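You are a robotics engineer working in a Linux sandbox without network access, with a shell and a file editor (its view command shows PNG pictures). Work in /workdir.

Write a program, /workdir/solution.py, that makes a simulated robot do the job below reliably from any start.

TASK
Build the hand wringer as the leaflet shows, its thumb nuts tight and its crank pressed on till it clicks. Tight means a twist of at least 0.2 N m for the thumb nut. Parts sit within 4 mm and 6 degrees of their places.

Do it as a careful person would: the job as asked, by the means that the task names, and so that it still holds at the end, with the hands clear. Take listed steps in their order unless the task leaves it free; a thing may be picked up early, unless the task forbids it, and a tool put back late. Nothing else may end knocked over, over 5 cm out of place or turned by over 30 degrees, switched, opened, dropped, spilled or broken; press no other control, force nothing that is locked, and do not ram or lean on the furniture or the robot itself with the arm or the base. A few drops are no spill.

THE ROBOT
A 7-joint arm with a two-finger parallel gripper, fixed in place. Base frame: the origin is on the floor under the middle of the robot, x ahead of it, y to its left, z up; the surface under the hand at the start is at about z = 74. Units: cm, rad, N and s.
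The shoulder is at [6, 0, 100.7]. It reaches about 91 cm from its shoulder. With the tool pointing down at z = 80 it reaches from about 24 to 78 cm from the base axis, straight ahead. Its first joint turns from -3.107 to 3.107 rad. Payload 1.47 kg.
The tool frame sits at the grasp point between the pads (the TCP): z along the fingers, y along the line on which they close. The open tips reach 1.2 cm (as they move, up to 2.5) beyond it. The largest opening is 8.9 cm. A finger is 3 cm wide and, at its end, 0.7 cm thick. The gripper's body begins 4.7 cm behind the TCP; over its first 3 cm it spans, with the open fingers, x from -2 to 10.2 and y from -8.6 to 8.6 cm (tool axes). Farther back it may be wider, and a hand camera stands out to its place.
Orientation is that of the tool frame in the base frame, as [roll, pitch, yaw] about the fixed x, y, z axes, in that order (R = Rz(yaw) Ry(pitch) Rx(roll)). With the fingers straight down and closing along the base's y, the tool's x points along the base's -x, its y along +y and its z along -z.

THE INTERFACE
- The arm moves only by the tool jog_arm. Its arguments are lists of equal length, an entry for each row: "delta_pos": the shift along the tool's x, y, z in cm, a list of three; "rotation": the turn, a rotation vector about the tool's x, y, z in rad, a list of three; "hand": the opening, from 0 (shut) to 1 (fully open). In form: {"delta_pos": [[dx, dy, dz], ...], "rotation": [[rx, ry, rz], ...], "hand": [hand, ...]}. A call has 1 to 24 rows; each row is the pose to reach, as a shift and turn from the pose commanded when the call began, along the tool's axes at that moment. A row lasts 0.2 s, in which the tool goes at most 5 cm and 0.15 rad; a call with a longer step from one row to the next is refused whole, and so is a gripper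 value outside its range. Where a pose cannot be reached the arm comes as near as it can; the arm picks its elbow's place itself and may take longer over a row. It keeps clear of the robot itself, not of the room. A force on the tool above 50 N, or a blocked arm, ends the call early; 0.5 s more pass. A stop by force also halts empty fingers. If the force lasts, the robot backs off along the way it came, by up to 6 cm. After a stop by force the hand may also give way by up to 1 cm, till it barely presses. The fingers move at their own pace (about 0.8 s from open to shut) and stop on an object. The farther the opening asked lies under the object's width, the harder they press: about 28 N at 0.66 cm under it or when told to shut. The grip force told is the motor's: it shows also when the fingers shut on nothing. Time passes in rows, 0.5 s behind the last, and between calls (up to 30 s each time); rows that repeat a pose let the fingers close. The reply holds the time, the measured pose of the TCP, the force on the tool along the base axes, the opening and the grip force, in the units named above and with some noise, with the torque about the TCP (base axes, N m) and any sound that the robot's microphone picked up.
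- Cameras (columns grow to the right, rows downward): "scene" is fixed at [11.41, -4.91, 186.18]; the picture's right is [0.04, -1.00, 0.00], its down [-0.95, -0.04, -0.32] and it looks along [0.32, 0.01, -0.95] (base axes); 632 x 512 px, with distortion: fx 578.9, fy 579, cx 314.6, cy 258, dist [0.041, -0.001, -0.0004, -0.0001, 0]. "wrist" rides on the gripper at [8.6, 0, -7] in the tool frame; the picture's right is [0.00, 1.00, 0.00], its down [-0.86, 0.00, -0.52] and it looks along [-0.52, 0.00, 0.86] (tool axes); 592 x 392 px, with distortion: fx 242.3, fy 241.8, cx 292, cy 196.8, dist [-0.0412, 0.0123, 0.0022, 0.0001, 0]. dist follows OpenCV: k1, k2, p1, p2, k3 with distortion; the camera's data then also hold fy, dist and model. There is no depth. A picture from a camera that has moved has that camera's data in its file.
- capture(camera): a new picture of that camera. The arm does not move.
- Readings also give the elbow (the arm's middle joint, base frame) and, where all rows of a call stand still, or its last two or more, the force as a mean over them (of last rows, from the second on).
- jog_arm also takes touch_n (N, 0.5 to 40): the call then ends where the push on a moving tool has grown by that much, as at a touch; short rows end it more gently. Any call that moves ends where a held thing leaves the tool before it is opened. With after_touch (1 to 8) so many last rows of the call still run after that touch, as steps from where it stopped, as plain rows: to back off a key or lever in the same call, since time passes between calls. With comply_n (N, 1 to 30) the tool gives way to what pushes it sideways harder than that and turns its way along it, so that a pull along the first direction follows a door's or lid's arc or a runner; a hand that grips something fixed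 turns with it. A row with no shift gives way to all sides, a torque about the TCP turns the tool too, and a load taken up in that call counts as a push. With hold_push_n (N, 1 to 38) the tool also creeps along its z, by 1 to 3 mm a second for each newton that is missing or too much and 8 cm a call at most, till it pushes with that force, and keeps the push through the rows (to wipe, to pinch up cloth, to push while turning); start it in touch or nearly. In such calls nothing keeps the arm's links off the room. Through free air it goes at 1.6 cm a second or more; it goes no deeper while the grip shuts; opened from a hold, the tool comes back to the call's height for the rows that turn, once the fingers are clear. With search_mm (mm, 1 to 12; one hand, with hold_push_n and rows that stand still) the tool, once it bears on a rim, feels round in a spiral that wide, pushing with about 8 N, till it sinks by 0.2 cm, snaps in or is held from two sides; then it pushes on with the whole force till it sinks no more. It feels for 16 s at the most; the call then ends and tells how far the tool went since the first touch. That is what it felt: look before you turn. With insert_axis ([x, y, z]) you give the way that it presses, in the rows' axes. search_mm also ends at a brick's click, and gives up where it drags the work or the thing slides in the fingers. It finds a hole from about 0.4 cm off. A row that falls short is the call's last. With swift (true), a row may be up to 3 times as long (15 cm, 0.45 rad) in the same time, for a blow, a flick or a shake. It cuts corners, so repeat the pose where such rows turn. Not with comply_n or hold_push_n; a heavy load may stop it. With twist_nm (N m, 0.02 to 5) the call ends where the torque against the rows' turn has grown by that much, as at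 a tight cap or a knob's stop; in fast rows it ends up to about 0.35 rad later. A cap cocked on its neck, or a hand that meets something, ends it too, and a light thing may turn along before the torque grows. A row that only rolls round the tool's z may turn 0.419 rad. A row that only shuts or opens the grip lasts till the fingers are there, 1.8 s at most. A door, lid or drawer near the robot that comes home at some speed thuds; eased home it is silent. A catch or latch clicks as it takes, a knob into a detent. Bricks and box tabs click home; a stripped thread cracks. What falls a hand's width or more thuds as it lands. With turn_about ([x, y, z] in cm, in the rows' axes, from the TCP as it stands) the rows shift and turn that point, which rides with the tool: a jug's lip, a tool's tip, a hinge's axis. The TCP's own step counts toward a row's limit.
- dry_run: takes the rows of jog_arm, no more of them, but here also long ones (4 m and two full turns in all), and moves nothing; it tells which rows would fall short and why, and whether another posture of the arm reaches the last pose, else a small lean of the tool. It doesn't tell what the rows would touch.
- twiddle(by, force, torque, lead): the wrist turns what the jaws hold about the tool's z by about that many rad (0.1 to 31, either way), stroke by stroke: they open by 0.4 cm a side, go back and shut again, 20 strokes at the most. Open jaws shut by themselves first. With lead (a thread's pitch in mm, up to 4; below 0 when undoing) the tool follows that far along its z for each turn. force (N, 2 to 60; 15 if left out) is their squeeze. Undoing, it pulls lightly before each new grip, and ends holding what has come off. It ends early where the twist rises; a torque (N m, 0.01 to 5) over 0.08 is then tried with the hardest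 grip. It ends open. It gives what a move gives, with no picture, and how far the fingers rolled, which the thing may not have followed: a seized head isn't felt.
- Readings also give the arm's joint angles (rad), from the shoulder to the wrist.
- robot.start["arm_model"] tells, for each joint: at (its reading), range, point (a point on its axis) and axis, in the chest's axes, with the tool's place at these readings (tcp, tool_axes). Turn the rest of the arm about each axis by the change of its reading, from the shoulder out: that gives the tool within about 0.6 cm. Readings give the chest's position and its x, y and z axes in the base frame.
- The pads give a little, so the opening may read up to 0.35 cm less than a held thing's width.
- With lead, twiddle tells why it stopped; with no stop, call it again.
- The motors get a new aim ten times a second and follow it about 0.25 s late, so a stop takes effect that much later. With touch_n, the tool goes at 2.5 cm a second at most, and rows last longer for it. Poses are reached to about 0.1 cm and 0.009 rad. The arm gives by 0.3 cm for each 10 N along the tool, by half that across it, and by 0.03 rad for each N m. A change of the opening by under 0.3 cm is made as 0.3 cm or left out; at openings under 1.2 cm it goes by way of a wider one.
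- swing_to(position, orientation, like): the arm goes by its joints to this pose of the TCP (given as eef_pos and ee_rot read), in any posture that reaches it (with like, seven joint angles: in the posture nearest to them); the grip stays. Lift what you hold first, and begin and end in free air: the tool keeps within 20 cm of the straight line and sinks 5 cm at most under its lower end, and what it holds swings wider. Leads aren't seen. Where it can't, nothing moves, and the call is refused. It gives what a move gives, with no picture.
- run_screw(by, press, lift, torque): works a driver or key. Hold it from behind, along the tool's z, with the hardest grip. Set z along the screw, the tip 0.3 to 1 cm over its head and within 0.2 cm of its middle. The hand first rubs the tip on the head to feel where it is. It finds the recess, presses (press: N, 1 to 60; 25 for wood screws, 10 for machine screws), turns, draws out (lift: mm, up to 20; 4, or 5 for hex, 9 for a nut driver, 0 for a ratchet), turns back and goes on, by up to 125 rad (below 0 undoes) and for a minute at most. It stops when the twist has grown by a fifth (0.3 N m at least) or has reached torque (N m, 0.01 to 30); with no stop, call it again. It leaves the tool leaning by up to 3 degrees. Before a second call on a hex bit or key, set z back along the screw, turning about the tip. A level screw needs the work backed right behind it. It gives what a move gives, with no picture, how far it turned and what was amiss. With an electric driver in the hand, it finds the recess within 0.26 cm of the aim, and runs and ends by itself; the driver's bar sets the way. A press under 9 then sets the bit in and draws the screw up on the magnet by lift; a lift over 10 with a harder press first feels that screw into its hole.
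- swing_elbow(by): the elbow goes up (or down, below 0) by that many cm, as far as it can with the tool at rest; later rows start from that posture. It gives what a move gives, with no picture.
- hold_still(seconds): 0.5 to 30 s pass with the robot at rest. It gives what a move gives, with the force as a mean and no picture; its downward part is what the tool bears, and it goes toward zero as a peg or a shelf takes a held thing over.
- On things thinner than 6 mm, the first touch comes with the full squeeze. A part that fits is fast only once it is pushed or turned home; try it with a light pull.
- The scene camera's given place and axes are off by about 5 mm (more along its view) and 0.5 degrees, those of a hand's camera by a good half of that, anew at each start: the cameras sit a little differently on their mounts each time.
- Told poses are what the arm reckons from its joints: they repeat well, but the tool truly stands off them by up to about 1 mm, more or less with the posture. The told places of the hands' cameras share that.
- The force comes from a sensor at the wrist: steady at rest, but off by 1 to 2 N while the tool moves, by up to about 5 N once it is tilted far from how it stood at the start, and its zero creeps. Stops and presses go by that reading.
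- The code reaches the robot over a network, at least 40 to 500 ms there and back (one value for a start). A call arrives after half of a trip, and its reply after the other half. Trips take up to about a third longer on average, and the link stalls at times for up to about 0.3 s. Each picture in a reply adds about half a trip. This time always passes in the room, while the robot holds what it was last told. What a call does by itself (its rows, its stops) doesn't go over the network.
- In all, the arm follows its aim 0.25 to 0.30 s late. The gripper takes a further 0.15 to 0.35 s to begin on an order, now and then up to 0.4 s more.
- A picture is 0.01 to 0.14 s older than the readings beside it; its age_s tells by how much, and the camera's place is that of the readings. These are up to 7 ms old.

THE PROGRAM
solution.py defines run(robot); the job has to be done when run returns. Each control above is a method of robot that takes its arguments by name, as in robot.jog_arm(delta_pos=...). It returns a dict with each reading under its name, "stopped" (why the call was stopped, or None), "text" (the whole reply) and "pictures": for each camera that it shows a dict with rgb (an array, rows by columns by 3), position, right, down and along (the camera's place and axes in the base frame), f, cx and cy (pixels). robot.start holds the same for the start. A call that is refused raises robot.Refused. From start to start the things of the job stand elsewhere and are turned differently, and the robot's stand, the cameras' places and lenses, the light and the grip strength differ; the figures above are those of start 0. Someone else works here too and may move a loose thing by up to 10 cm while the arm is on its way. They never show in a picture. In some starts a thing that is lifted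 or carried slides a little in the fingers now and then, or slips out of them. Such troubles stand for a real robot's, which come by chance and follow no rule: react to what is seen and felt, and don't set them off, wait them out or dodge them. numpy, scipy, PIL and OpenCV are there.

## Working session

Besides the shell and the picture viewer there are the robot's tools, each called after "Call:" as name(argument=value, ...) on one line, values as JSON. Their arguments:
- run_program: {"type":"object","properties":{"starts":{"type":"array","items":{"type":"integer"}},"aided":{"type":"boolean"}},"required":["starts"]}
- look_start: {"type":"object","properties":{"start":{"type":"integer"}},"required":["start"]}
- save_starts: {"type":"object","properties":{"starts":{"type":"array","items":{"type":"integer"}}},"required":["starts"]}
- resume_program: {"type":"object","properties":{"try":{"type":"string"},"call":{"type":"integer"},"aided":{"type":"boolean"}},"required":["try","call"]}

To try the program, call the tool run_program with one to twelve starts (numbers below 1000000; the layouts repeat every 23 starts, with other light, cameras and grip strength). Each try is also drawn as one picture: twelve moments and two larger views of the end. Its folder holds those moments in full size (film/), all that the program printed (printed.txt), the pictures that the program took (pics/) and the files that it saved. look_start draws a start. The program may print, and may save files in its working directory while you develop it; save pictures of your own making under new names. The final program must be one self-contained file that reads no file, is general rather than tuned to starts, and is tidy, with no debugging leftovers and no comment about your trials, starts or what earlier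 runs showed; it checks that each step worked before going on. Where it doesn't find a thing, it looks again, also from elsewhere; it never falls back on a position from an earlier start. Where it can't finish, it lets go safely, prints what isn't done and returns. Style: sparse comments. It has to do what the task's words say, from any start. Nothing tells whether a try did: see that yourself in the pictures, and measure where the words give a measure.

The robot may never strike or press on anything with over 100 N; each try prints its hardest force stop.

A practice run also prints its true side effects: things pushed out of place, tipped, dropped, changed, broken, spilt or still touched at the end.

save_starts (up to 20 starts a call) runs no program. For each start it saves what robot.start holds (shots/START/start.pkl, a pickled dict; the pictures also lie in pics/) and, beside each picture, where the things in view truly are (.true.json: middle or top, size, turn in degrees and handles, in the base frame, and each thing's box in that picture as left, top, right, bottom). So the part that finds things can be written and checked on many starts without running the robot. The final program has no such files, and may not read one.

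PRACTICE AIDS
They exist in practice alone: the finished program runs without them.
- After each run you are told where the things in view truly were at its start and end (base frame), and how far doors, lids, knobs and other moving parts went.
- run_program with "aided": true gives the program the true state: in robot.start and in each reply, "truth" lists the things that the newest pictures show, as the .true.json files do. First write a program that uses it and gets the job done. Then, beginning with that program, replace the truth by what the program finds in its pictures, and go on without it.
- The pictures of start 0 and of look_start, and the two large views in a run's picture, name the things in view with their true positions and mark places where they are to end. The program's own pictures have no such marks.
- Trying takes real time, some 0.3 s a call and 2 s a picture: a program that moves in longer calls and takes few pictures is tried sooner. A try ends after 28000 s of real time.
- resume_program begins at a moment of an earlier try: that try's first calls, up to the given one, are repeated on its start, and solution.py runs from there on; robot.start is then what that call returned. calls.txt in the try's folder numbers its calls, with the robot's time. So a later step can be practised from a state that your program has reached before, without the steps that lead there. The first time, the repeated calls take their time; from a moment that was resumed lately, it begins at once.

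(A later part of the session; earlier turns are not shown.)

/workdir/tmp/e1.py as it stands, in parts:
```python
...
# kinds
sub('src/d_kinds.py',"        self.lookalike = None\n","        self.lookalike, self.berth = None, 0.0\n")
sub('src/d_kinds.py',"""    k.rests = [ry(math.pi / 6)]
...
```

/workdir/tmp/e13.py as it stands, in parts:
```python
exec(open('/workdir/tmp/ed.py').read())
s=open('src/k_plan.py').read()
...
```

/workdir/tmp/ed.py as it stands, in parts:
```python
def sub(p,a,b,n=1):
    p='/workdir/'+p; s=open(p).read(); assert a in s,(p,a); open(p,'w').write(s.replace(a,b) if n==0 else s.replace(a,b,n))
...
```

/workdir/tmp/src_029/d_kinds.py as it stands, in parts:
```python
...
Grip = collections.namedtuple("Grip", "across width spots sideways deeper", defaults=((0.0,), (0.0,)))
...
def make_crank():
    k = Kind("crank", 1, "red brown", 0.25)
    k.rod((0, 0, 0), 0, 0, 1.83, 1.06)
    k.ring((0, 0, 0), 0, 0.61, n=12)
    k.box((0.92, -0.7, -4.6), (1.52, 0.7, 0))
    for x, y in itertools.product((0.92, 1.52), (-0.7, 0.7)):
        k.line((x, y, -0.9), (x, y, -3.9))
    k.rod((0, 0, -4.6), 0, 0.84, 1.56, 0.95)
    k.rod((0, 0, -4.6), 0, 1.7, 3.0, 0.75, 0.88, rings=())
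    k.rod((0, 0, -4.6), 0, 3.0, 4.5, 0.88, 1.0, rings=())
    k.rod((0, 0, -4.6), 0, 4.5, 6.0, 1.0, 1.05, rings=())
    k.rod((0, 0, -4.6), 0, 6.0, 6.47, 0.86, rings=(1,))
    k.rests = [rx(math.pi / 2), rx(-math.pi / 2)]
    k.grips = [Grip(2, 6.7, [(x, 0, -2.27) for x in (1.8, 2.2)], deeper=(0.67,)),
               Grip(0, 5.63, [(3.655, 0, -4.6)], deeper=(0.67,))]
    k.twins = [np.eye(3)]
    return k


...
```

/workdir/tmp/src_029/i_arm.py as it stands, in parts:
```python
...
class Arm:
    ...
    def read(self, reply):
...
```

```bash
cd /workdir && export OMP_NUM_THREADS=1 OPENBLAS_NUM_THREADS=1 && python3 - <<'EOF'
exec(open('/workdir/tmp/ed.py').read())
sub('src/d_kinds.py','Grip(0, 5.63, [(3.655, 0, -4.6)], deeper=(0.67,))]','Grip(0, 5.63, [(3.655, 0, -4.6)], deeper=(0.67, -0.05))]')
EOF
bash tmp/mk.sh && python3 tmp/why.py 258 2 crank 3 2>&1 | head; python3 tmp/sim.py 2 258 | head -20; cat tmp/wrap.py | head -90; cat tmp/sm.sh
```

```text
ok
crank [52.55 27.96 75.06] tilt 90 r54 [('bed', 0.7), ('parts ', 0.0), ('pedest', 3.2)]
92 grasps 56 reachable
    0.7 w5.6 lean 0 [ 3.7  0.  -4.6] (0.33, 'crank') reach 0.1
    0.8 w5.6 lean 12 [ 3.7  0.  -4.6] (0.04, 'parts bo') reach 0.1
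    1.0 w5.6 lean 21 [ 3.7  0.  -4.6] (-0.18, 'parts bo') reach 0.1
== 258 layout 5 seed 2 ok missing 0 calls 392 t1232 cpu52
    plan thumb nut flips 1 [48. 19. 75.] None 0s 
    plan thumb nut flips 1 [48. 19. 75.] 5.4+1.9 3s 
    CLOSE 0.28 steer travel thumb nut 
    CLOSE 0.23 steer travel thumb nut 
    set down thumb nut flips 0 drop 0.8 1.9 
    plan crank flips 0 [53. 28. 75.] None 0s 
    set down crank flips 0 drop 0 0.0 


import pickle, time, sys, traceback
np.set_printoptions(precision=2, suppress=True, linewidth=200)
_LOG = open('log.txt', 'w'); _S = dict(depth=0, job=None, pics=0, truth=[], calls=0); _SNAPS = []
_NAMES = {'wringer bed': BED, 'drip pan': PAN, 'pedestal block': PEDESTAL, 'wooden block': WOOD, 'pressure block': PRESSURE, 'drive roller': DRIVE, 'idle roller': IDLE, 'wringer bridge': BRIDGE, 'pressure spring': SPRING, 'thumb nut': NUT}
def L(*a): print(' ' * _S['depth'] + ' '.join(str(x) for x in a), file=_LOG, flush=True)
def _short(s): return (s or '').replace('the force on the tool changed by as much as was asked', 'TOUCH').replace('stopped in row', 'row')[:170]
def _tilt(T): return math.degrees(math.acos(np.clip(T[2, 2], -1, 1)))
def _terr(t):
    c = [(np.linalg.norm(np.array(s['centre']) - t.middle), s) for s in _S['truth'] if _NAMES.get(s['name']) is t.kind or (t.kind is CRANK and 'crank' in s['name'])]
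    if not c: return ''
    d, s = min(c, key=lambda x: x[0])
    return 'terr %s tilt %.1f' % (t.middle - np.array(s['centre']), s['tilt'])
def _d(t): return '%s %s yaw %.1f tilt %.1f s%.2f %s' % (t.kind.name, t.middle, math.degrees(heading(t.T[:3, 0])), _tilt(t.T), t.score, _terr(t))
class _Rec:
    def __init__(s, r): s.r = r; s.start = r.start; s.Refused = r.Refused
    def __getattr__(s, n):
        def f(**k):
            _S['calls'] += 1
            r = getattr(s.r, n)(**k)
            if n == 'capture':
                _S['truth'] = r.get('truth', []); _S['pics'] += 1; _S['pic'] = {a: b for a, b in r['pictures'][k['camera']].items() if a != 'rgb'}
            else:
                o = {a: b for a, b in k.items() if a not in ('delta_pos', 'rotation', 'hand', 'position', 'orientation', 'like')}
                L('.%d' % _S['calls'], n[:5], len(k.get('hand', '')) or '', np.array(k['delta_pos'][-1]) if 'delta_pos' in k else '', o or '', 't%.0f' % r['time'], r['eef_pos'], 'F', r.get('mean force', r['ft_force']), r['moment'], 'w', r['grip_width'], r.get('heard', ''), _short(r['stopped']), *[(a, r[a]) for a in ('fingers rolled', 'strokes') if a in r])
            return r
        return f
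def _hook(cls, name, pre=None, post=None):
    f = getattr(cls, name)
    def g(self, *a, **k):
        t0 = time.process_time(); m = pre(self, *a, **k) if pre else None; _S['depth'] += 1
        try: r = f(self, *a, **k)
        except (Trouble, Failure) as e:
            _S['depth'] -= 1
            if not getattr(e, 'told', 0): L('!!', name, type(e).__name__, e); e.told = 1
            raise
        _S['depth'] -= 1
        if post: L(name, post(self, r, m, *a, **k), 'cpu%.0f' % (time.process_time() - t0))
        return r
    setattr(cls, name, g)
def _state(job):
    w, a, s = job.world, job.arm, job.sight
    return dict(things=[(t.kind.name, t.T, t.score, t.seat, t is a.load) for t in w.things], dropped=w.dropped, mount=s.mount.copy(), tone=s.tone, shift=s.shift, width=a.width, grasp=a.grasp, reply={k: v for k, v in a.reply.items() if k != 'pictures'}, todo=len(job.todo), call=_S['calls'])
def _snap(self, r, m):
    _SNAPS.append(dict(_state(_S['job']), n=_S['pics'], pic=_S['pic'], truth=_S['truth'], by=sys._getframe(2).f_code.co_name)); return '#%d' % _S['pics']
_hook(Sight, 'snap', None, _snap)
_hook(Sight, 'survey', None, lambda s, r, m: 'mount %s %s\n' % (s.mount[:3, 3], np.degrees(rotvec(s.mount[:3, :3]))) + '\n'.join('   ' + _d(t) for t in s.world.things))
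_hook(Sight, 'look', lambda s, t: L('look at', _d(t)), lambda s, r, m, t: r and _d(r))
for _n in ('search', 'look_around', 'find_bed'): _hook(Sight, _n, lambda s, *a, _n=_n: L('>', _n, a[:1] and getattr(a[0], 'name', '')), lambda s, r, m, *a: [(t.kind.name[:4], t.middle.round(1).tolist(), round(t.score, 2)) for t in s.world.loose() if a and (t.kind is a[0] or (isinstance(a[0], list) and t.kind in a[0]))])
_judge = judge
def judge(thing, views, others):
    r = _judge(thing, views, others); _S['judged'] = (thing, r); return r
def _last(T):
    g, ok = _S['judged']; return 'seen %s s%.2f d%s a%s' % (ok, g.score, apply(g.T, g.kind.middle) - apply(T, g.kind.middle), np.degrees(rotvec(g.T[:3, :3] @ T[:3, :3].T)))
_hook(Sight, 'confirm', lambda s, t: t.T, lambda s, r, m, t: '%s %s %s' % (r, _last(m), _terr(t)))
_hook(Sight, 'check_seat', lambda s, t: t.T, lambda s, r, m, t: '%s %s %s' % (bool(r and fits(r.T, t.T)), _last(t.T), _terr(t)))
_hook(Sight, 'track_bed', lambda s, v: s.world.of(BED)[0].T, lambda s, r, m, v: '%s %s' % (r, _last(m)))
_hook(Sight, 'check_load', lambda s, v: s.arm.grasp, lambda s, r, m, v: '%s s%.2f d%s a%s %s' % (r, s.arm.load.score, apply(inv(s.arm.grasp), s.arm.load.kind.middle) - apply(inv(m), s.arm.load.kind.middle), np.degrees(rotvec(s.arm.grasp[:3, :3].T @ m[:3, :3])), _terr(s.arm.load)))
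_hook(Sight, 'memorise', lambda s: s.arm.grasp, lambda s, r, m: 'd%s a%s %s' % (apply(inv(s.arm.grasp), s.arm.load.kind.middle) - apply(inv(m), s.arm.load.kind.middle), np.degrees(rotvec(s.arm.grasp[:3, :3].T @ m[:3, :3])), _terr(s.arm.load)))
def _plan(s, p, m, t, *a, **k):
    if not p: return 'NONE'
    take, put = p; ln = lambda T: math.degrees(math.acos(np.clip(-T[2, 2], -1, 1))) * np.sign(-T[2, 0] + 1e-9)
    return '%.1f+%.1f w%.1f/%.1f/%.1f l%.0f/%.0f p%s drop %.1f' % (take.cost, put.cost, take.width, take.opening, put.opening, ln(t.T @ take.grasp), ln(put.goal @ take.grasp), apply(take.grasp, (0, 0, tip(take.width))).round(1), put.drop)
_hook(Planner, 'plan', None, _plan)
_hook(Job, 'step', lambda s, k, seat: L('STEP', k.name, seat[:3, 3], 'call', _S['calls']), lambda s, r, m, k, seat: 'done')
for _n in ('pick', 'set_down', 'mount', 'lay_aside', 'hang', 'drag', 'wiggle'): _hook(Job, _n, lambda s, *a, _n=_n: L('>', _n))
for _n in ('lower', 'start_thread', 'press_on'): _hook(Job, _n, lambda s, T, *a: L('> to', T[:3, 3]), lambda s, r, m, T, *a: '%s left %s' % (r, (s.arm.T - T)[:3, 3]))
_hook(Job, 'tighten', None, lambda s, r, m, h, l: '%s left %s' % (r, (s.arm.T - h)[:3, 3]))
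_init = Job.__init__
def _init2(self, robot): _init(self, robot); _S['job'] = self
Job.__init__ = _init2
_run = run
def run(robot):
    t0 = time.time()
    try: _run(_Rec(robot))
    except Exception: L(traceback.format_exc()); print(traceback.format_exc()[-500:])
    st = {k: v for k, v in robot.start.items() if k != 'pictures'}
    pickle.dump(dict(snaps=_SNAPS, start=st, end=_state(_S['job'])), open('data.pkl', 'wb'))
    L('END real %.0f cpu %.0f' % (time.time() - t0, time.process_time()))
# compact summary of the newest runs of the given starts
for n in "$@"; do f=$(ls /workdir/runs/*_start$n/log.txt | tail -1); echo "== $n (layout $((n%23)))  $(tail -1 $f)  $(grep -c '^step done' $f) steps"
awk '/^STEP/{s=$2" "$3" @"$NF; p=0} /!!|lower False|start_thread False|press_on False|check_seat False|check_load False|confirm False|> search|> look_around|> set_down|> wiggle|look None|Traceback|Error|thud/{ if(!p){print " "s; p=1}; sub(/ cpu[0-9]+$/,""); gsub(/  +/," "); print "   " substr($0,1,140)}' $f; done
```

Call:
run_program(starts=[289,292,270,271,272,273,274,275,276,287,291,283], aided=true)

```text
start 289: the program ran to its end; ended at 1830 s after 629 calls; force stops 0; side effects: none; picture: runs/030_start289/film.png
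truly, at the start (base frame, cm): wringer bed middle [38.3, 40.7, 82.5], turned -107.0 degrees; drip pan middle [12.4, 68.7, 75.7], turned 44.0 degrees; pedestal block middle [48.6, 15.0, 77.4], turned 43.0 degrees; wooden block middle [52.5, 18.9, 76.9], turned 43.0 degrees; pressure block middle [56.4, 22.8, 76.7], turned 43.0 degrees; pedestal block middle [57.4, 6.2, 77.4], turned 47.0 degrees; wooden block middle [61.3, 10.1, 76.9], turned 47.0 degrees; pressure block middle [65.2, 14.0, 76.7], turned 47.0 degrees; drive roller middle [22.0, 59.0, 76.9], turned -46.0 degrees; idle roller middle [17.0, 63.9, 76.9], turned -46.0 degrees; wringer bridge middle [6.8, 74.4, 76.2], turned 44.0 degrees; pressure spring middle [59.1, 32.5, 76.1], turned 141.0 degrees; pressure spring middle [64.8, 21.4, 76.1], turned 121.0 degrees; pressure spring middle [76.4, 23.5, 76.1], turned 25.0 degrees; pressure spring middle [77.3, 13.2, 75.2], turned -108.0 degrees; thumb nut middle [44.6, 23.9, 74.8], turned -171.0 degrees
truly, at the end (base frame, cm): wringer bed middle [38.2, 40.6, 82.5], turned -107.0 degrees; drip pan middle [38.3, 40.7, 76.9], turned 73.0 degrees; pedestal block middle [34.8, 29.6, 78.6], turned 73.0 degrees; wooden block middle [41.7, 51.6, 83.1], turned 73.0 degrees; pressure block middle [34.9, 29.5, 87.0], turned 73.0 degrees; pedestal block middle [41.6, 51.6, 78.6], turned 73.0 degrees; wooden block middle [34.9, 29.5, 83.1], turned 73.0 degrees; pressure block middle [41.6, 51.6, 87.0], turned 73.0 degrees; drive roller middle [38.7, 42.1, 81.1], turned -17.0 degrees; idle roller middle [38.3, 40.6, 85.2], turned -17.0 degrees; wringer bridge middle [38.2, 40.7, 90.7], turned 73.0 degrees; pressure spring middle [44.5, 50.7, 88.2], turned 19.0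 degrees; pressure spring middle [32.0, 30.5, 88.2], turned 101.0 degrees; pressure spring middle [38.8, 52.4, 88.2], turned 131.0 degrees; pressure spring middle [37.7, 28.8, 88.2], turned -83.0 degrees; thumb nut middle [44.4, 50.7, 91.0], turned -127.0 degrees

start 292: the program ran to its end; ended at 2177 s after 901 calls; force stops 0; side effects: none; picture: runs/030_start292/film.png
truly, at the start (base frame, cm): wringer bed middle [34.9, 44.3, 82.5], turned 79.0 degrees; drip pan middle [11.1, 70.1, 75.7], turned 46.0 degrees; pedestal block middle [45.1, 18.5, 77.4], turned 43.0 degrees; wooden block middle [49.0, 22.4, 76.9], turned 43.0 degrees; pressure block middle [74.8, 18.0, 76.4], turned -118.0 degrees; pedestal block middle [53.9, 9.8, 77.4], turned 47.0 degrees; wooden block middle [57.8, 13.6, 76.9], turned 47.0 degrees; pressure block middle [61.7, 17.5, 76.7], turned 47.0 degrees; drive roller middle [20.9, 60.6, 76.9], turned -44.0 degrees; idle roller middle [15.8, 65.4, 76.9], turned -44.0 degrees; wringer bridge middle [5.4, 75.7, 76.2], turned 46.0 degrees; pressure spring middle [46.5, 10.3, 75.2], turned -7.0 degrees; pressure spring middle [57.7, 22.5, 76.1], turned 36.0 degrees; pressure spring middle [66.1, 27.1, 76.1], turned 164.0 degrees; pressure spring middle [71.9, 13.1, 75.2], turned 78.0 degrees; thumb nut middle [38.7, 23.9, 74.8], turned 13.0 degrees
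truly, at the end (base frame, cm): wringer bed middle [34.8, 44.1, 82.5], turned 79.0 degrees; drip pan middle [34.8, 44.1, 76.9], turned 78.0 degrees; pedestal block middle [32.6, 32.7, 78.6], turned -102.0 degrees; wooden block middle [37.1, 55.4, 83.1], turned 79.0 degrees; pressure block middle [37.2, 55.4, 87.0], turned 79.0 degrees; pedestal block middle [37.1, 55.4, 78.6], turned 79.0 degrees; wooden block middle [32.5, 32.7, 83.1], turned 79.0 degrees; pressure block middle [32.6, 32.7, 87.0], turned 79.0 degrees; drive roller middle [35.1, 45.5, 81.1], turned -12.0 degrees; idle roller middle [34.9, 44.2, 85.2], turned -11.0 degrees; wringer bridge middle [35.0, 44.1, 90.7], turned 79.0 degrees; pressure spring middle [35.6, 32.3, 88.2], turned 105.0 degrees; pressure spring middle [40.1, 54.7, 88.2], turned 55.0 degrees; pressure spring middle [34.1, 55.9, 88.2], turned 138.0 degrees; pressure spring middle [29.7, 33.4, 88.2], turned -24.0 degrees; thumb nut middle [35.5, 32.2, 91.0], turned -23.0 degrees
Not done (there is no free way): crank

start 270: the program ran to its end; ended at 2080 s after 649 calls; force stops 0; side effects: none; picture: runs/030_start270/film.png
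truly, at the start (base frame, cm): wringer bed middle [37.1, 37.9, 82.5], turned 56.0 degrees; drip pan middle [9.6, 63.6, 75.7], turned 42.0 degrees; pedestal block middle [45.1, 11.5, 77.4], turned 43.0 degrees; wooden block middle [49.0, 15.4, 76.9], turned 43.0 degrees; pressure block middle [52.9, 19.2, 76.7], turned 43.0 degrees; pedestal block middle [53.9, 2.7, 77.4], turned 47.0 degrees; wooden block middle [57.8, 6.6, 76.9], turned 47.0 degrees; pressure block middle [61.7, 10.5, 76.7], turned 47.0 degrees; drive roller middle [18.7, 53.5, 76.9], turned -48.0 degrees; idle roller middle [14.0, 58.7, 76.9], turned -48.0 degrees; wringer bridge middle [4.2, 69.6, 76.2], turned 42.0 degrees; pressure spring middle [43.4, 18.7, 76.1], turned 52.0 degrees; pressure spring middle [58.9, 21.0, 76.1], turned -45.0 degrees; pressure spring middle [63.0, 16.9, 76.1], turned -45.0 degrees; pressure spring middle [78.6, 14.8, 74.7], turned -121.0 degrees; thumb nut middle [55.1, 28.6, 75.7], turned -84.0 degrees
truly, at the end (base frame, cm): wringer bed middle [37.1, 37.9, 82.5], turned 56.0 degrees; drip pan middle [37.3, 37.9, 76.9], turned 56.0 degrees; pedestal block middle [43.6, 47.4, 78.6], turned -123.0 degrees; wooden block middle [43.6, 47.5, 83.1], turned -124.0 degrees; pressure block middle [30.7, 28.3, 87.0], turned 56.0 degrees; pedestal block middle [30.8, 28.3, 78.6], turned -123.0 degrees; wooden block middle [30.7, 28.3, 83.1], turned -124.0 degrees; pressure block middle [43.6, 47.5, 87.0], turned 56.0 degrees; drive roller middle [36.3, 36.6, 81.1], turned 146.0 degrees; idle roller middle [37.1, 37.7, 85.2], turned -34.0 degrees; wringer bridge middle [37.2, 37.9, 90.7], turned 57.0 degrees; pressure spring middle [41.0, 49.1, 88.2], turned -27.0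 degrees; pressure spring middle [46.1, 45.8, 88.2], turned 101.0 degrees; pressure spring middle [33.3, 26.6, 88.2], turned -63.0 degrees; pressure spring middle [28.3, 29.9, 88.2], turned 54.0 degrees; thumb nut middle [46.0, 45.8, 91.0], turned -110.0 degrees

start 271: the program ran to its end; ended at 2040 s after 848 calls; force stops 0; side effects: none; picture: runs/030_start271/film.png
truly, at the start (base frame, cm): wringer bed middle [49.5, 0.4, 82.5], turned 111.0 degrees; drip pan middle [49.0, 37.5, 75.7], turned 0.0 degrees; pedestal block middle [35.0, -23.8, 77.4], turned -2.0 degrees; wooden block middle [52.9, -47.0, 76.0], turned -134.0 degrees; pressure block middle [46.0, -23.8, 76.7], turned -2.0 degrees; pedestal block middle [35.0, -36.2, 77.4], turned 2.0 degrees; wooden block middle [40.5, -36.2, 76.9], turned 2.0 degrees; pressure block middle [46.0, -36.2, 76.7], turned 2.0 degrees; drive roller middle [49.2, 23.9, 76.9], turned -90.0 degrees; idle roller middle [49.0, 30.9, 76.9], turned -90.0 degrees; wringer bridge middle [49.0, 45.5, 76.2], turned 0.0 degrees; pressure spring middle [30.3, -30.6, 75.2], turned -99.0 degrees; pressure spring middle [51.5, -26.8, 76.1], turned -90.0 degrees; pressure spring middle [51.5, -32.6, 76.1], turned -90.0 degrees; pressure spring middle [41.9, -25.0, 76.1], turned 161.0 degrees; thumb nut middle [33.0, -15.4, 74.8], turned 68.0 degrees
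truly, at the end (base frame, cm): wringer bed middle [49.6, 0.5, 82.5], turned 112.0 degrees; drip pan middle [49.5, 0.5, 76.9], turned -68.0 degrees; pedestal block middle [45.2, 11.1, 78.6], turned 112.0 degrees; wooden block middle [53.9, -10.3, 83.1], turned -68.0 degrees; pressure block middle [53.9, -10.3, 87.0], turned -68.0 degrees; pedestal block middle [53.9, -10.2, 78.6], turned 112.0 degrees; wooden block middle [45.2, 11.2, 83.1], turned 112.0 degrees; pressure block middle [45.2, 11.1, 87.0], turned 112.0 degrees; drive roller middle [50.1, -0.9, 81.1], turned -158.0 degrees; idle roller middle [49.5, 0.4, 85.2], turned -158.0 degrees; wringer bridge middle [49.7, 0.4, 90.7], turned -68.0 degrees; pressure spring middle [42.5, 10.1, 88.2], turned -90.0 degrees; pressure spring middle [51.1, -11.3, 88.2], turned 9.0 degrees; pressure spring middle [56.6, -9.0, 88.2], turned -129.0 degrees; thumb nut middle [48.1, 12.2, 91.0], turned -178.0 degrees; thumb nut middle [56.7, -9.1, 91.0], turned -138.0 degrees
Not done (the crank is nowhere to be seen): crank

start 272: the program ran to its end; ended at 1859 s after 628 calls; force stops 0; side effects: none; picture: runs/030_start272/film.png
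truly, at the start (base frame, cm): wringer bed middle [29.1, 49.9, 82.5], turned -119.0 degrees; drip pan middle [8.7, 73.8, 75.7], turned 45.0 degrees; pedestal block middle [41.6, 22.1, 77.4], turned 43.0 degrees; wooden block middle [45.5, 26.0, 76.9], turned 43.0 degrees; pressure block middle [49.4, 29.8, 76.7], turned 43.0 degrees; pedestal block middle [50.3, 13.3, 77.4], turned 47.0 degrees; wooden block middle [54.2, 17.2, 76.9], turned 47.0 degrees; pressure block middle [58.1, 21.1, 76.7], turned 47.0 degrees; drive roller middle [18.3, 64.3, 76.9], turned -45.0 degrees; idle roller middle [13.3, 69.1, 76.9], turned -45.0 degrees; wringer bridge middle [3.1, 79.5, 76.2], turned 45.0 degrees; pressure spring middle [50.0, 43.1, 75.2], turned 169.0 degrees; pressure spring middle [69.1, 31.3, 76.1], turned -6.0 degrees; pressure spring middle [60.9, 25.1, 76.1], turned 102.0 degrees; pressure spring middle [54.4, 32.3, 76.1], turned -36.0 degrees; thumb nut middle [39.4, 32.0, 74.8], turned -48.0 degrees
truly, at the end (base frame, cm): wringer bed middle [29.1, 49.9, 82.5], turned -119.0 degrees; drip pan middle [29.0, 49.9, 76.9], turned 61.0 degrees; pedestal block middle [34.6, 60.0, 78.6], turned -120.0 degrees; wooden block middle [23.3, 39.9, 83.1], turned -119.0 degrees; pressure block middle [23.3, 39.9, 87.0], turned 61.0 degrees; pedestal block middle [23.4, 40.0, 78.6], turned -119.0 degrees; wooden block middle [34.7, 60.1, 83.1], turned -119.0 degrees; pressure block middle [34.6, 60.1, 87.0], turned -119.0 degrees; drive roller middle [28.3, 48.6, 81.1], turned 151.0 degrees; idle roller middle [29.0, 50.0, 85.2], turned -29.0 degrees; wringer bridge middle [29.0, 50.0, 90.7], turned 61.0 degrees; pressure spring middle [26.0, 38.5, 88.2], turned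 -4.0 degrees; pressure spring middle [37.2, 58.5, 88.2], turned 119.0 degrees; pressure spring middle [20.8, 41.4, 88.2], turned -41.0 degrees; thumb nut middle [32.1, 61.4, 91.0], turned -149.0 degrees; thumb nut middle [37.3, 58.5, 91.0], turned -22.0 degrees

start 273: the program ran to its end; ended at 1977 s after 731 calls; force stops 0; side effects: none; picture: runs/030_start273/film.png
truly, at the start (base frame, cm): wringer bed middle [40.5, 38.9, 82.5], turned 18.0 degrees; drip pan middle [16.3, 63.7, 75.7], turned 48.0 degrees; pedestal block middle [78.4, 5.2, 76.5], turned -80.0 degrees; wooden block middle [50.4, 10.3, 76.9], turned 60.0 degrees; pressure block middle [60.0, 19.2, 76.7], turned 43.0 degrees; pedestal block middle [61.0, 2.7, 77.4], turned 47.0 degrees; wooden block middle [64.8, 6.6, 76.9], turned 47.0 degrees; pressure block middle [68.7, 10.5, 76.7], turned 47.0 degrees; drive roller middle [26.6, 54.8, 76.9], turned -42.0 degrees; idle roller middle [21.3, 59.3, 76.9], turned -42.0 degrees; wringer bridge middle [10.3, 69.0, 76.2], turned 48.0 degrees; pressure spring middle [54.9, 17.5, 76.1], turned 63.0 degrees; pressure spring middle [72.1, 12.1, 76.1], turned -109.0 degrees; pressure spring middle [80.0, 22.1, 76.1], turned -80.0 degrees; pressure spring middle [77.6, 11.9, 76.1], turned -136.0 degrees; thumb nut middle [57.2, 29.4, 74.8], turned 49.0 degrees
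truly, at the end (base frame, cm): wringer bed middle [40.5, 38.9, 82.5], turned 18.0 degrees; drip pan middle [40.5, 38.9, 76.9], turned 18.0 degrees; pedestal block middle [29.6, 35.3, 78.6], turned 18.0 degrees; wooden block middle [51.5, 42.6, 83.1], turned -162.0 degrees; pressure block middle [51.5, 42.5, 87.0], turned -162.0 degrees; pedestal block middle [51.5, 42.5, 78.6], turned -162.0 degrees; wooden block middle [29.5, 35.3, 83.1], turned -162.0 degrees; pressure block middle [29.5, 35.3, 87.0], turned -162.0 degrees; drive roller middle [38.9, 38.3, 81.1], turned 108.0 degrees; idle roller middle [40.6, 38.9, 85.2], turned -72.0 degrees; wringer bridge middle [40.5, 38.8, 90.7], turned 18.0 degrees; pressure spring middle [52.4, 39.7, 88.2], turned 156.0 degrees; pressure spring middle [28.6, 38.1, 88.2], turned -10.0 degrees; pressure spring middle [30.5, 32.5, 88.2], turned -2.0 degrees; pressure spring middle [50.4, 45.4, 88.2], turned -69.0 degrees; thumb nut middle [52.4, 39.6, 91.0], turned 14.0 degrees

start 274: the program ran to its end; ended at 1928 s after 651 calls; force stops 0; side effects: none; picture: runs/030_start274/film.png
truly, at the start (base frame, cm): wringer bed middle [38.1, 38.1, 82.5], turned -134.0 degrees; drip pan middle [14.9, 67.2, 75.7], turned 43.0 degrees; pedestal block middle [48.6, 15.0, 77.4], turned 43.0 degrees; wooden block middle [53.5, 16.9, 76.9], turned -147.0 degrees; pressure block middle [56.4, 22.8, 76.7], turned 43.0 degrees; pedestal block middle [74.6, 21.2, 77.4], turned 155.0 degrees; wooden block middle [61.3, 10.1, 76.9], turned 47.0 degrees; pressure block middle [65.2, 14.0, 76.7], turned 47.0 degrees; drive roller middle [24.2, 57.3, 76.9], turned -47.0 degrees; idle roller middle [19.4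, 62.3, 76.9], turned -47.0 degrees; wringer bridge middle [9.5, 73.1, 76.2], turned 43.0 degrees; pressure spring middle [54.9, 1.8, 75.2], turned 176.0 degrees; pressure spring middle [68.5, 16.3, 76.1], turned -87.0 degrees; pressure spring middle [63.4, 25.8, 76.1], turned 88.0 degrees; pressure spring middle [75.2, 10.5, 75.2], turned 90.0 degrees; thumb nut middle [52.6, 32.1, 74.8], turned 142.0 degrees
truly, at the end (base frame, cm): wringer bed middle [38.1, 38.1, 82.5], turned -134.0 degrees; drip pan middle [38.2, 38.1, 76.9], turned 47.0 degrees; pedestal block middle [46.1, 46.4, 78.6], turned -133.0 degrees; wooden block middle [30.2, 29.8, 83.1], turned 46.0 degrees; pressure block middle [30.1, 29.8, 87.0], turned -134.0 degrees; pedestal block middle [30.2, 29.8, 78.6], turned -133.0 degrees; wooden block middle [46.1, 46.5, 83.1], turned -134.0 degrees; pressure block middle [46.1, 46.4, 87.0], turned 46.0 degrees; drive roller middle [37.0, 36.9, 81.1], turned 136.0 degrees; idle roller middle [38.1, 38.1, 85.2], turned -44.0 degrees; wringer bridge middle [38.1, 38.2, 90.7], turned 46.0 degrees; pressure spring middle [32.4, 27.8, 88.2], turned -91.0 degrees; pressure spring middle [48.3, 44.4, 88.2], turned 77.0 degrees; pressure spring middle [28.0, 31.9, 88.2], turned 0.0 degrees; pressure spring middle [43.9, 48.6, 88.2], turned -134.0 degrees; thumb nut middle [32.3, 27.7, 91.0], turned 30.0 degrees

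start 275: the program ran to its end; ended at 1881 s after 775 calls; force stops 0; side effects: none; picture: runs/030_start275/film.png
truly, at the start (base frame, cm): wringer bed middle [33.7, 37.7, 82.5], turned -179.0 degrees; drip pan middle [9.0, 64.9, 75.7], turned 44.0 degrees; pedestal block middle [45.1, 11.5, 77.4], turned 43.0 degrees; wooden block middle [49.0, 15.4, 76.9], turned 43.0 degrees; pressure block middle [52.9, 19.2, 76.7], turned 43.0 degrees; pedestal block middle [53.9, 2.7, 77.4], turned 47.0 degrees; wooden block middle [56.4, 5.6, 76.9], turned 44.0 degrees; pressure block middle [61.7, 10.5, 76.7], turned 47.0 degrees; drive roller middle [18.6, 55.3, 76.9], turned -46.0 degrees; idle roller middle [13.6, 60.2, 76.9], turned -46.0 degrees; wringer bridge middle [3.4, 70.6, 76.2], turned 44.0 degrees; pressure spring middle [43.7, 22.8, 75.2], turned 179.0 degrees; pressure spring middle [59.6, 17.8, 76.1], turned 109.0 degrees; pressure spring middle [73.0, 20.6, 76.1], turned 127.0 degrees; pressure spring middle [70.2, 4.1, 75.2], turned 24.0 degrees; thumb nut middle [52.1, 27.2, 75.7], turned 54.0 degrees
truly, at the end (base frame, cm): wringer bed middle [33.7, 37.7, 82.5], turned -180.0 degrees; drip pan middle [33.7, 37.8, 76.9], turned 0.0 degrees; pedestal block middle [22.1, 37.7, 78.6], turned -180.0 degrees; wooden block middle [45.2, 37.7, 83.1], turned -180.0 degrees; pressure block middle [45.2, 37.7, 87.0], turned -180.0 degrees; pedestal block middle [45.2, 37.7, 78.6], turned 180.0 degrees; wooden block middle [22.1, 37.7, 83.1], turned -180.0 degrees; pressure block middle [22.1, 37.7, 87.0], turned -180.0 degrees; drive roller middle [35.1, 37.7, 81.1], turned -90.0 degrees; idle roller middle [33.7, 37.7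, 85.2], turned -90.0 degrees; wringer bridge middle [33.8, 37.8, 90.7], turned 0.0 degrees; pressure spring middle [22.2, 34.7, 88.2], turned -43.0 degrees; pressure spring middle [45.2, 34.7, 88.2], turned -112.0 degrees; pressure spring middle [45.1, 40.8, 88.2], turned -148.0 degrees; pressure spring middle [22.2, 40.7, 88.2], turned 101.0 degrees; thumb nut middle [22.2, 40.7, 91.5], turned 3.0 degrees

start 276: the program ran to its end; ended at 3294 s after 1377 calls; force stops 0; side effects: none; picture: runs/030_start276/film.png
truly, at the start (base frame, cm): wringer bed middle [47.5, -1.3, 82.5], turned 135.0 degrees; drip pan middle [46.8, 34.7, 75.7], turned 1.0 degrees; pedestal block middle [35.0, -28.8, 77.4], turned -2.0 degrees; wooden block middle [40.5, -28.8, 76.9], turned -2.0 degrees; pressure block middle [46.0, -28.8, 76.7], turned -2.0 degrees; pedestal block middle [35.0, -41.2, 77.4], turned 2.0 degrees; wooden block middle [40.5, -41.2, 76.9], turned 2.0 degrees; pressure block middle [46.0, -41.2, 76.7], turned 2.0 degrees; drive roller middle [47.3, 21.2, 76.9], turned -89.0 degrees; idle roller middle [47.0, 28.1, 76.9], turned -89.0 degrees; wringer bridge middle [46.6, 42.7, 76.2], turned 1.0 degrees; pressure spring middle [30.7, -19.9, 75.2], turned 59.0 degrees; pressure spring middle [52.8, -38.4, 76.1], turned -160.0 degrees; pressure spring middle [51.2, -34.6, 76.1], turned 170.0 degrees; pressure spring middle [52.1, -51.3, 75.2], turned -67.0 degrees; thumb nut middle [49.6, -19.6, 74.8], turned -103.0 degrees
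truly, at the end (base frame, cm): wringer bed middle [46.5, -0.6, 82.5], turned 134.0 degrees; drip pan middle [46.6, -0.6, 76.9], turned -46.0 degrees; pedestal block middle [54.5, -9.0, 78.6], turned 133.0 degrees; wooden block middle [54.5, -9.0, 83.1], turned 134.0 degrees; pressure block middle [54.5, -9.0, 87.0], turned 134.0 degrees; pedestal block middle [38.6, 7.8, 78.6], turned 134.0 degrees; wooden block middle [38.6, 7.8, 83.1], turned 134.0 degrees; pressure block middle [38.6, 7.8, 87.0], turned 134.0 degrees; drive roller middle [47.6, -1.6, 81.1], turned -137.0 degrees; idle roller middle [46.6, -0.6, 85.2], turned -137.0 degrees; wringer bridge middle [46.6, -0.7, 90.7], turned -47.0 degrees; pressure spring middle [36.5, 5.6, 88.2], turned 133.0 degrees; pressure spring middle [52.2, -11.1, 88.2], turned -106.0 degrees; pressure spring middle [40.7, 9.7, 88.2], turned -59.0 degrees; pressure spring middle [56.6, -7.0, 88.2], turned 67.0 degrees; thumb nut middle [52.3, -11.0, 91.0], turned -48.0 degrees
Not done (the crank has slid in the fingers): crank

start 287: the program ran to its end; ended at 2188 s after 918 calls; force stops 0; side effects: none; picture: runs/030_start287/film.png
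truly, at the start (base frame, cm): wringer bed middle [41.7, 7.1, 82.5], turned 0.0 degrees; drip pan middle [48.1, 51.8, 75.7], turned 1.0 degrees; pedestal block middle [35.0, -8.8, 77.4], turned -2.0 degrees; wooden block middle [40.5, -8.8, 76.9], turned -2.0 degrees; pressure block middle [39.3, -31.3, 75.8], turned -87.0 degrees; pedestal block middle [33.8, -20.8, 77.4], turned -110.0 degrees; wooden block middle [40.5, -21.2, 76.9], turned 2.0 degrees; pressure block middle [46.0, -21.2, 76.7], turned 2.0 degrees; drive roller middle [48.5, 38.2, 76.9], turned -89.0 degrees; idle roller middle [48.2, 45.2, 76.9], turned -89.0 degrees; wringer bridge middle [47.9, 59.8, 76.2], turned 1.0 degrees; pressure spring middle [46.0, -3.7, 76.1], turned 116.0 degrees; pressure spring middle [51.0, -21.4, 76.1], turned -158.0 degrees; pressure spring middle [47.1, -14.2, 76.1], turned 168.0 degrees; pressure spring middle [57.1, -32.0, 75.2], turned 5.0 degrees; thumb nut middle [55.4, -4.0, 75.7], turned -134.0 degrees
truly, at the end (base frame, cm): wringer bed middle [41.7, 7.1, 82.5], turned 0.0 degrees; drip pan middle [41.8, 7.1, 76.9], turned 0.0 degrees; pedestal block middle [53.3, 7.2, 78.6], turned 0.0 degrees; wooden block middle [53.2, 7.1, 83.6], turned -180.0 degrees; pressure block middle [30.2, 7.0, 87.0], turned -180.0 degrees; pedestal block middle [30.2, 7.1, 78.6], turned 0.0 degrees; wooden block middle [30.2, 7.1, 83.1], turned 0.0 degrees; pressure block middle [53.1, 7.1, 87.4], turned 0.0 degrees; drive roller middle [43.3, 7.1, 81.4], turned -90.0 degrees; idle roller middle [41.6, 7.1, 85.4], turned -90.0 degrees; wringer bridge middle [41.6, 7.1, 90.9], turned 0.0 degrees; pressure spring middle [53.2, 4.1, 88.6], turned -104.0 degrees;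 pressure spring middle [30.2, 4.0, 88.2], turned 126.0 degrees; thumb nut middle [30.2, 10.0, 91.0], turned -35.0 degrees; thumb nut middle [30.2, 4.0, 91.0], turned -17.0 degrees; thumb nut middle [53.2, 10.1, 91.4], turned 127.0 degrees
Not done (the crank is nowhere to be seen): crank

start 291: the program ran to its end; ended at 1914 s after 614 calls; force stops 0; side effects: none; picture: runs/030_start291/film.png
truly, at the start (base frame, cm): wringer bed middle [47.5, -0.4, 82.5], turned 0.0 degrees; drip pan middle [46.8, 38.8, 75.7], turned -4.0 degrees; pedestal block middle [32.8, -26.3, 77.4], turned -138.0 degrees; wooden block middle [40.5, -23.8, 76.9], turned -2.0 degrees; pressure block middle [47.9, -46.7, 75.8], turned 83.0 degrees; pedestal block middle [35.0, -36.2, 77.4], turned 2.0 degrees; wooden block middle [40.5, -36.2, 76.9], turned 2.0 degrees; pressure block middle [46.0, -36.2, 76.7], turned 2.0 degrees; drive roller middle [46.1, 25.3, 76.9], turned -94.0 degrees; idle roller middle [46.4, 32.3, 76.9], turned -94.0 degrees; wringer bridge middle [47.3, 46.8, 76.2], turned -4.0 degrees; pressure spring middle [45.6, -22.7, 76.1], turned 165.0 degrees; pressure spring middle [54.8, -27.5, 76.1], turned 173.0 degrees; pressure spring middle [58.2, -37.5, 76.1], turned 130.0 degrees; pressure spring middle [57.1, -45.8, 75.2], turned -155.0 degrees; thumb nut middle [53.8, -14.5, 74.8], turned 154.0 degrees
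truly, at the end (base frame, cm): wringer bed middle [47.5, -0.4, 82.5], turned 0.0 degrees; drip pan middle [47.6, -0.4, 76.9], turned 0.0 degrees; pedestal block middle [36.0, -0.5, 78.6], turned 0.0 degrees; wooden block middle [36.0, -0.5, 83.1], turned 0.0 degrees; pressure block middle [59.1, -0.4, 87.0], turned 0.0 degrees; pedestal block middle [59.1, -0.4, 78.6], turned -180.0 degrees; wooden block middle [59.1, -0.4, 83.1], turned -180.0 degrees; pressure block middle [36.0, -0.5, 87.0], turned -180.0 degrees; drive roller middle [46.0, -0.5, 81.1], turned 90.0 degrees; idle roller middle [47.6, -0.5, 85.2], turned -90.0 degrees; wringer bridge middle [47.5, -0.4, 90.7], turned 0.0 degrees; pressure spring middle [36.1, 2.6, 88.2], turned 30.0 degrees; pressure spring middle [36.1, -3.4, 88.2], turned -106.0 degrees; pressure spring middle [59.0, 2.6, 88.2], turned 70.0 degrees; pressure spring middle [59.1, -3.4, 88.2], turned -114.0 degrees; thumb nut middle [59.0, -3.4, 91.0], turned -158.0 degrees

start 283: the program ran to its end; ended at 1972 s after 787 calls; force stops 0; side effects: none; picture: runs/030_start283/film.png
truly, at the start (base frame, cm): wringer bed middle [34.1, 46.0, 82.5], turned 126.0 degrees; drip pan middle [15.2, 75.3, 75.7], turned 45.0 degrees; pedestal block middle [48.6, 22.1, 77.4], turned 43.0 degrees; wooden block middle [52.5, 26.0, 76.9], turned 43.0 degrees; pressure block middle [69.1, 10.8, 76.3], turned 51.0 degrees; pedestal block middle [57.4, 13.3, 77.4], turned 47.0 degrees; wooden block middle [61.3, 17.2, 76.9], turned 47.0 degrees; pressure block middle [65.2, 21.1, 76.7], turned 47.0 degrees; drive roller middle [24.9, 65.8, 76.9], turned -45.0 degrees; idle roller middle [19.9, 70.6, 76.9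], turned -45.0 degrees; wringer bridge middle [9.5, 81.0, 76.2], turned 45.0 degrees; pressure spring middle [54.3, 10.5, 75.2], turned -57.0 degrees; pressure spring middle [62.4, 31.6, 76.1], turned -45.0 degrees; pressure spring middle [65.8, 25.7, 76.1], turned 117.0 degrees; pressure spring middle [77.9, 27.2, 76.1], turned -111.0 degrees; thumb nut middle [42.6, 27.7, 74.8], turned -122.0 degrees
truly, at the end (base frame, cm): wringer bed middle [34.1, 46.0, 82.5], turned 126.0 degrees; drip pan middle [34.2, 46.0, 76.9], turned 126.0 degrees; pedestal block middle [27.4, 55.3, 78.6], turned -54.0 degrees; wooden block middle [27.3, 55.3, 83.1], turned -54.0 degrees; pressure block middle [41.0, 36.7, 87.0], turned 126.0 degrees; pedestal block middle [41.0, 36.7, 78.6], turned 126.0 degrees; wooden block middle [41.0, 36.7, 83.1], turned 126.0 degrees; pressure block middle [27.3, 55.3, 87.0], turned 126.0 degrees; drive roller middle [33.3, 47.2, 81.1], turned 36.0 degrees; idle roller middle [34.1, 46.0, 85.2], turned 36.0 degrees; wringer bridge middle [34.1, 46.0, 90.7], turned -54.0 degrees; pressure spring middle [29.7, 57.0, 88.2], turned 113.0 degrees; pressure spring middle [24.9, 53.5, 88.2], turned 30.0 degrees; pressure spring middle [38.5, 35.0, 88.2], turned 109.0 degrees; pressure spring middle [43.3, 38.5, 88.2], turned -100.0 degrees; thumb nut middle [24.9, 53.5, 91.0], turned 16.0 degrees
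```

```bash
cd /workdir && bash tmp/sm.sh 289 270 272 273 274 275 291 283 2>&1 | cut -c1-150 | head -120
```

```text
== 289 (layout 13)  END real 3657 cpu 158  19 steps
 thumb nut @379
    !! pick Lost the thumb nut slipped out of the fingers
    > look_around thumb nut
 thumb nut @508
    > set_down
== 270 (layout 17)  END real 4177 cpu 158  19 steps
 wooden block @124
    confirm False seen True s0.00 d[0.01 0.04 0.01] a[-0.02 0.01 -0.24] terr [5.59 1.22 0. ] tilt 0.0
    !! pick Trouble the wooden block has been moved
 spring [11.5 @282
    confirm False seen True s0.17 d[ 0.04 -0.03 -0.01] a[0.05 0.08 0.54] terr [ 0.06 -0.03 -0.03] tilt 90.0
    !! pick Trouble the spring has been moved
 spring [11.5 @340
    confirm False seen True s0.16 d[-0. -0.01 0. ] a[0.04 0.06 0.1 ] terr [ 0.07 -0.05 -0.05] tilt 90.0
    !! pick Trouble the spring has been moved
    confirm False seen True s0.16 d[ 0.03 -0.02 -0. ] a[-0. -0.01 -0.15] terr [ 0.06 -0.04 -0.07] tilt 90.0
    !! pick Trouble the spring has been moved
== 272 (layout 19)  END real 3779 cpu 121  19 steps
 spring [-11.5 @317
    > wiggle
    lower False left [-0.53 0.34 4.21]
== 273 (layout 20)  END real 3927 cpu 217  19 steps
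 spring [11.5 @330
    !! mount Lost the spring slipped out of the fingers
    > look_around spring
 thumb nut @529
    > set_down
    .564 swing t1502 [42.09, 30.26, 101.24] F [-4.2, 4.9, 0.6] [-0.48, -0.41, 0.02] w 0.0 thud the held thing left the tool; the commanded pose
    !! mount Lost the thumb nut slipped out of the fingers
    > look_around thumb nut
    > search 
    > set_down
 crank [15.1 @648
    > set_down
== 274 (layout 21)  END real 3737 cpu 134  19 steps
 thumb nut @498
    > set_down
    > set_down
== 275 (layout 22)  END real 3909 cpu 134  19 steps
 pressure block @202
    > wiggle
 spring [-11.5 @316
    .331 jog_a 7 [ -0.08 -0.05 -15. ] t670 [70.65, 4.13, 97.41] F [-0.4, 0.0, -0.5] [-0.03, -0.1, -0.02] w 0.0 thud row 7: the held thing left 
    !! mount Lost the spring slipped out of the fingers
    > look_around spring
 crank [15.1 @570
    press_on False left [-0.41 0.05 0.12]
    press_on False left [-1.27 0.13 0.7 ]
    !! mount Lost the crank slipped out of the fingers
    > look_around crank
    > set_down
    !! pick Lost the crank slipped out of the fingers
    > look_around crank
== 291 (layout 15)  END real 3744 cpu 133  19 steps
 spring [11.5 @320
    .335 jog_a 7 [ 0.05 -0.02 -15. ] t724 [45.99, -22.64, 98.2] F [-0.2, 0.0, -0.7] [0.01, -0.02, 0.01] w 1.08 thud 
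    !! mount Lost the spring slipped out of the fingers
    > look_around spring
== 283 (layout 7)  END real 3939 cpu 167  19 steps
 spring [11.5 @335
    .351 swing t643 [51.07, 30.54, 97.42] F [-0.7, 6.3, -2.1] [-0.78, -0.03, 0.01] w 0.0 thud the held thing left the tool; the commanded pose 
    !! mount Lost the spring slipped out of the fingers
    > look_around spring
    .388 swing t703 [44.14, 54.99, 103.4] F [-0.6, 1.3, -0.8] [-0.15, -0.08, -0.04] w 0.0 thud the held thing left the tool; the commanded pose
    !! find_bed Lost the spring slipped out of the fingers
    > look_around spring
    > set_down
    > wiggle
    > wiggle
 thumb nut @517
    > set_down
 thumb nut @647
    > set_down
 crank [15.1 @707
    > set_down
```

```bash
cd /workdir && bash tmp/sm.sh 292 271 287 2>&1 | cut -c1-150 | head -130
```

```text
== 292 (layout 16)  END real 4258 cpu 165  18 steps
 wooden block @131
    .145 jog_a 7 [ 0.05 0.03 -15. ] t290 [57.71, 13.69, 95.67] F [-0.2, -0.5, 0.4] [0.08, -0.02, -0.01] w 0.0 thud row 5: the held thing left t
    !! mount Lost the wooden block slipped out of the fingers
    > look_around wooden block
 pressure block @252
    !! pick Lost the pressure block slipped out of the fingers
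    > look_around pressure block
 bridge [ @401
    > wiggle
 crank [15.1 @588
    press_on False left [-0.4 -0.73 0.05]
    press_on False left [-0.73 -1.07 0.21]
    press_on False left [-0.26 -0.54 0.04]
    press_on False left [-0.3 -0.48 0.07]
    press_on False left [-0.37 -0.57 0.05]
    check_load False s0.31 d[0. 0. 0.] a[0. 0. 0.] 
    !! mount Trouble the crank has slid in the fingers
    > set_down
    check_load False s0.26 d[0. 0. 0.] a[0. 0. 0.] 
    press_on False left [-0.64 -1.24 0.21]
    !! mount Lost the crank slipped out of the fingers
    > look_around crank
    look None
    > set_down
    !! set_down NoWay there is no free way
    > set_down
    !! set_down NoWay there is no free way
    > set_down
    !! set_down NoWay there is no free way
    > set_down
    !! set_down NoWay there is no free way
    > set_down
    !! set_down NoWay there is no free way
    > set_down
    !! set_down NoWay there is no free way
    > set_down
    !! set_down NoWay there is no free way
    > set_down
    !! set_down NoWay there is no free way
   !! step Failure there is no free way
    > set_down
    !! set_down NoWay there is no free way
== 271 (layout 18)  END real 4498 cpu 147  18 steps
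 pressure block @206
    > wiggle
 spring [11.5 @344
    > wiggle
    > wiggle
    > wiggle
    > wiggle
    lower False left [-0.07 -0.02 1.83]
    > wiggle
    > wiggle
    > wiggle
    > wiggle
 bridge [ @405
    > wiggle
 crank [15.1 @570
    press_on False left [0.04 0.22 0.27]
    check_load False s0.28 d[0. 0. 0.] a[0. 0. 0.] 
    !! mount Trouble the crank has slid in the fingers
    > set_down
    check_load False s0.28 d[0. 0. 0.] a[0. 0. 0.] 
    !! press_on Lost the crank slipped out of the fingers
    > look_around crank
    confirm False seen True s0.14 d[ 0. -0.06 0.01] a[ 0.09 -0.03 0.04] 
    !! pick Trouble the crank has been moved
    > set_down
    look None
    > look_around crank
    > search 
    > search 
    > search 
    > search 
    > search 
    > search 
    > search 
    > search 
    > search 
    !! search Trouble the crank is nowhere to be seen
    > search 
    !! search Trouble the crank is nowhere to be seen
    > search 
    !! search Trouble the crank is nowhere to be seen
    > search 
    !! search Trouble the crank is nowhere to be seen
    > search 
    !! search Trouble the crank is nowhere to be seen
    > search 
    !! search Trouble the crank is nowhere to be seen
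   !! step Failure the crank is nowhere to be seen
== 287 (layout 11)  END real 4602 cpu 177  18 steps
 pedestal block @54
    .72 jog_a 8 [-10.83 -0.05 -14.38] t151 [34.87, -12.95, 102.44] F [1.0, 0.3, 0.2] [-0.05, 0.13, 0.14] w 0.0 thud row 8: the held thing left 
    !! mount Lost the pedestal block slipped out of the fingers
    > look_around pedestal block
 pedestal block @115
    > set_down
 drive roller @180
    > wiggle
 wooden block @231
    > wiggle
    > wiggle
    > wiggle
    > wiggle
    check_seat False seen True s0.51 d[-0.05 -0.03 0.86] a[-0.55 -0.69 -0.1 ] terr [ 0.02 0.02 -0.47] tilt 1.0
    > wiggle
    > wiggle
    > wiggle
    > wiggle
    check_seat False seen True s0.50 d[-0.07 -0.03 0.95] a[-1.35 -0.09 -0.1 ] terr [ 0.12 0. -0.49] tilt 1.0
    > wiggle
    > wiggle
    > wiggle
    > wiggle
 pressure block @395
    > wiggle
    > wiggle
    > wiggle
    > wiggle
 spring [11.5 @461
    > wiggle
    > wiggle
    > wiggle
    > wiggle
 spring [11.5 @525
    > wiggle
    > wiggle
    > wiggle
```

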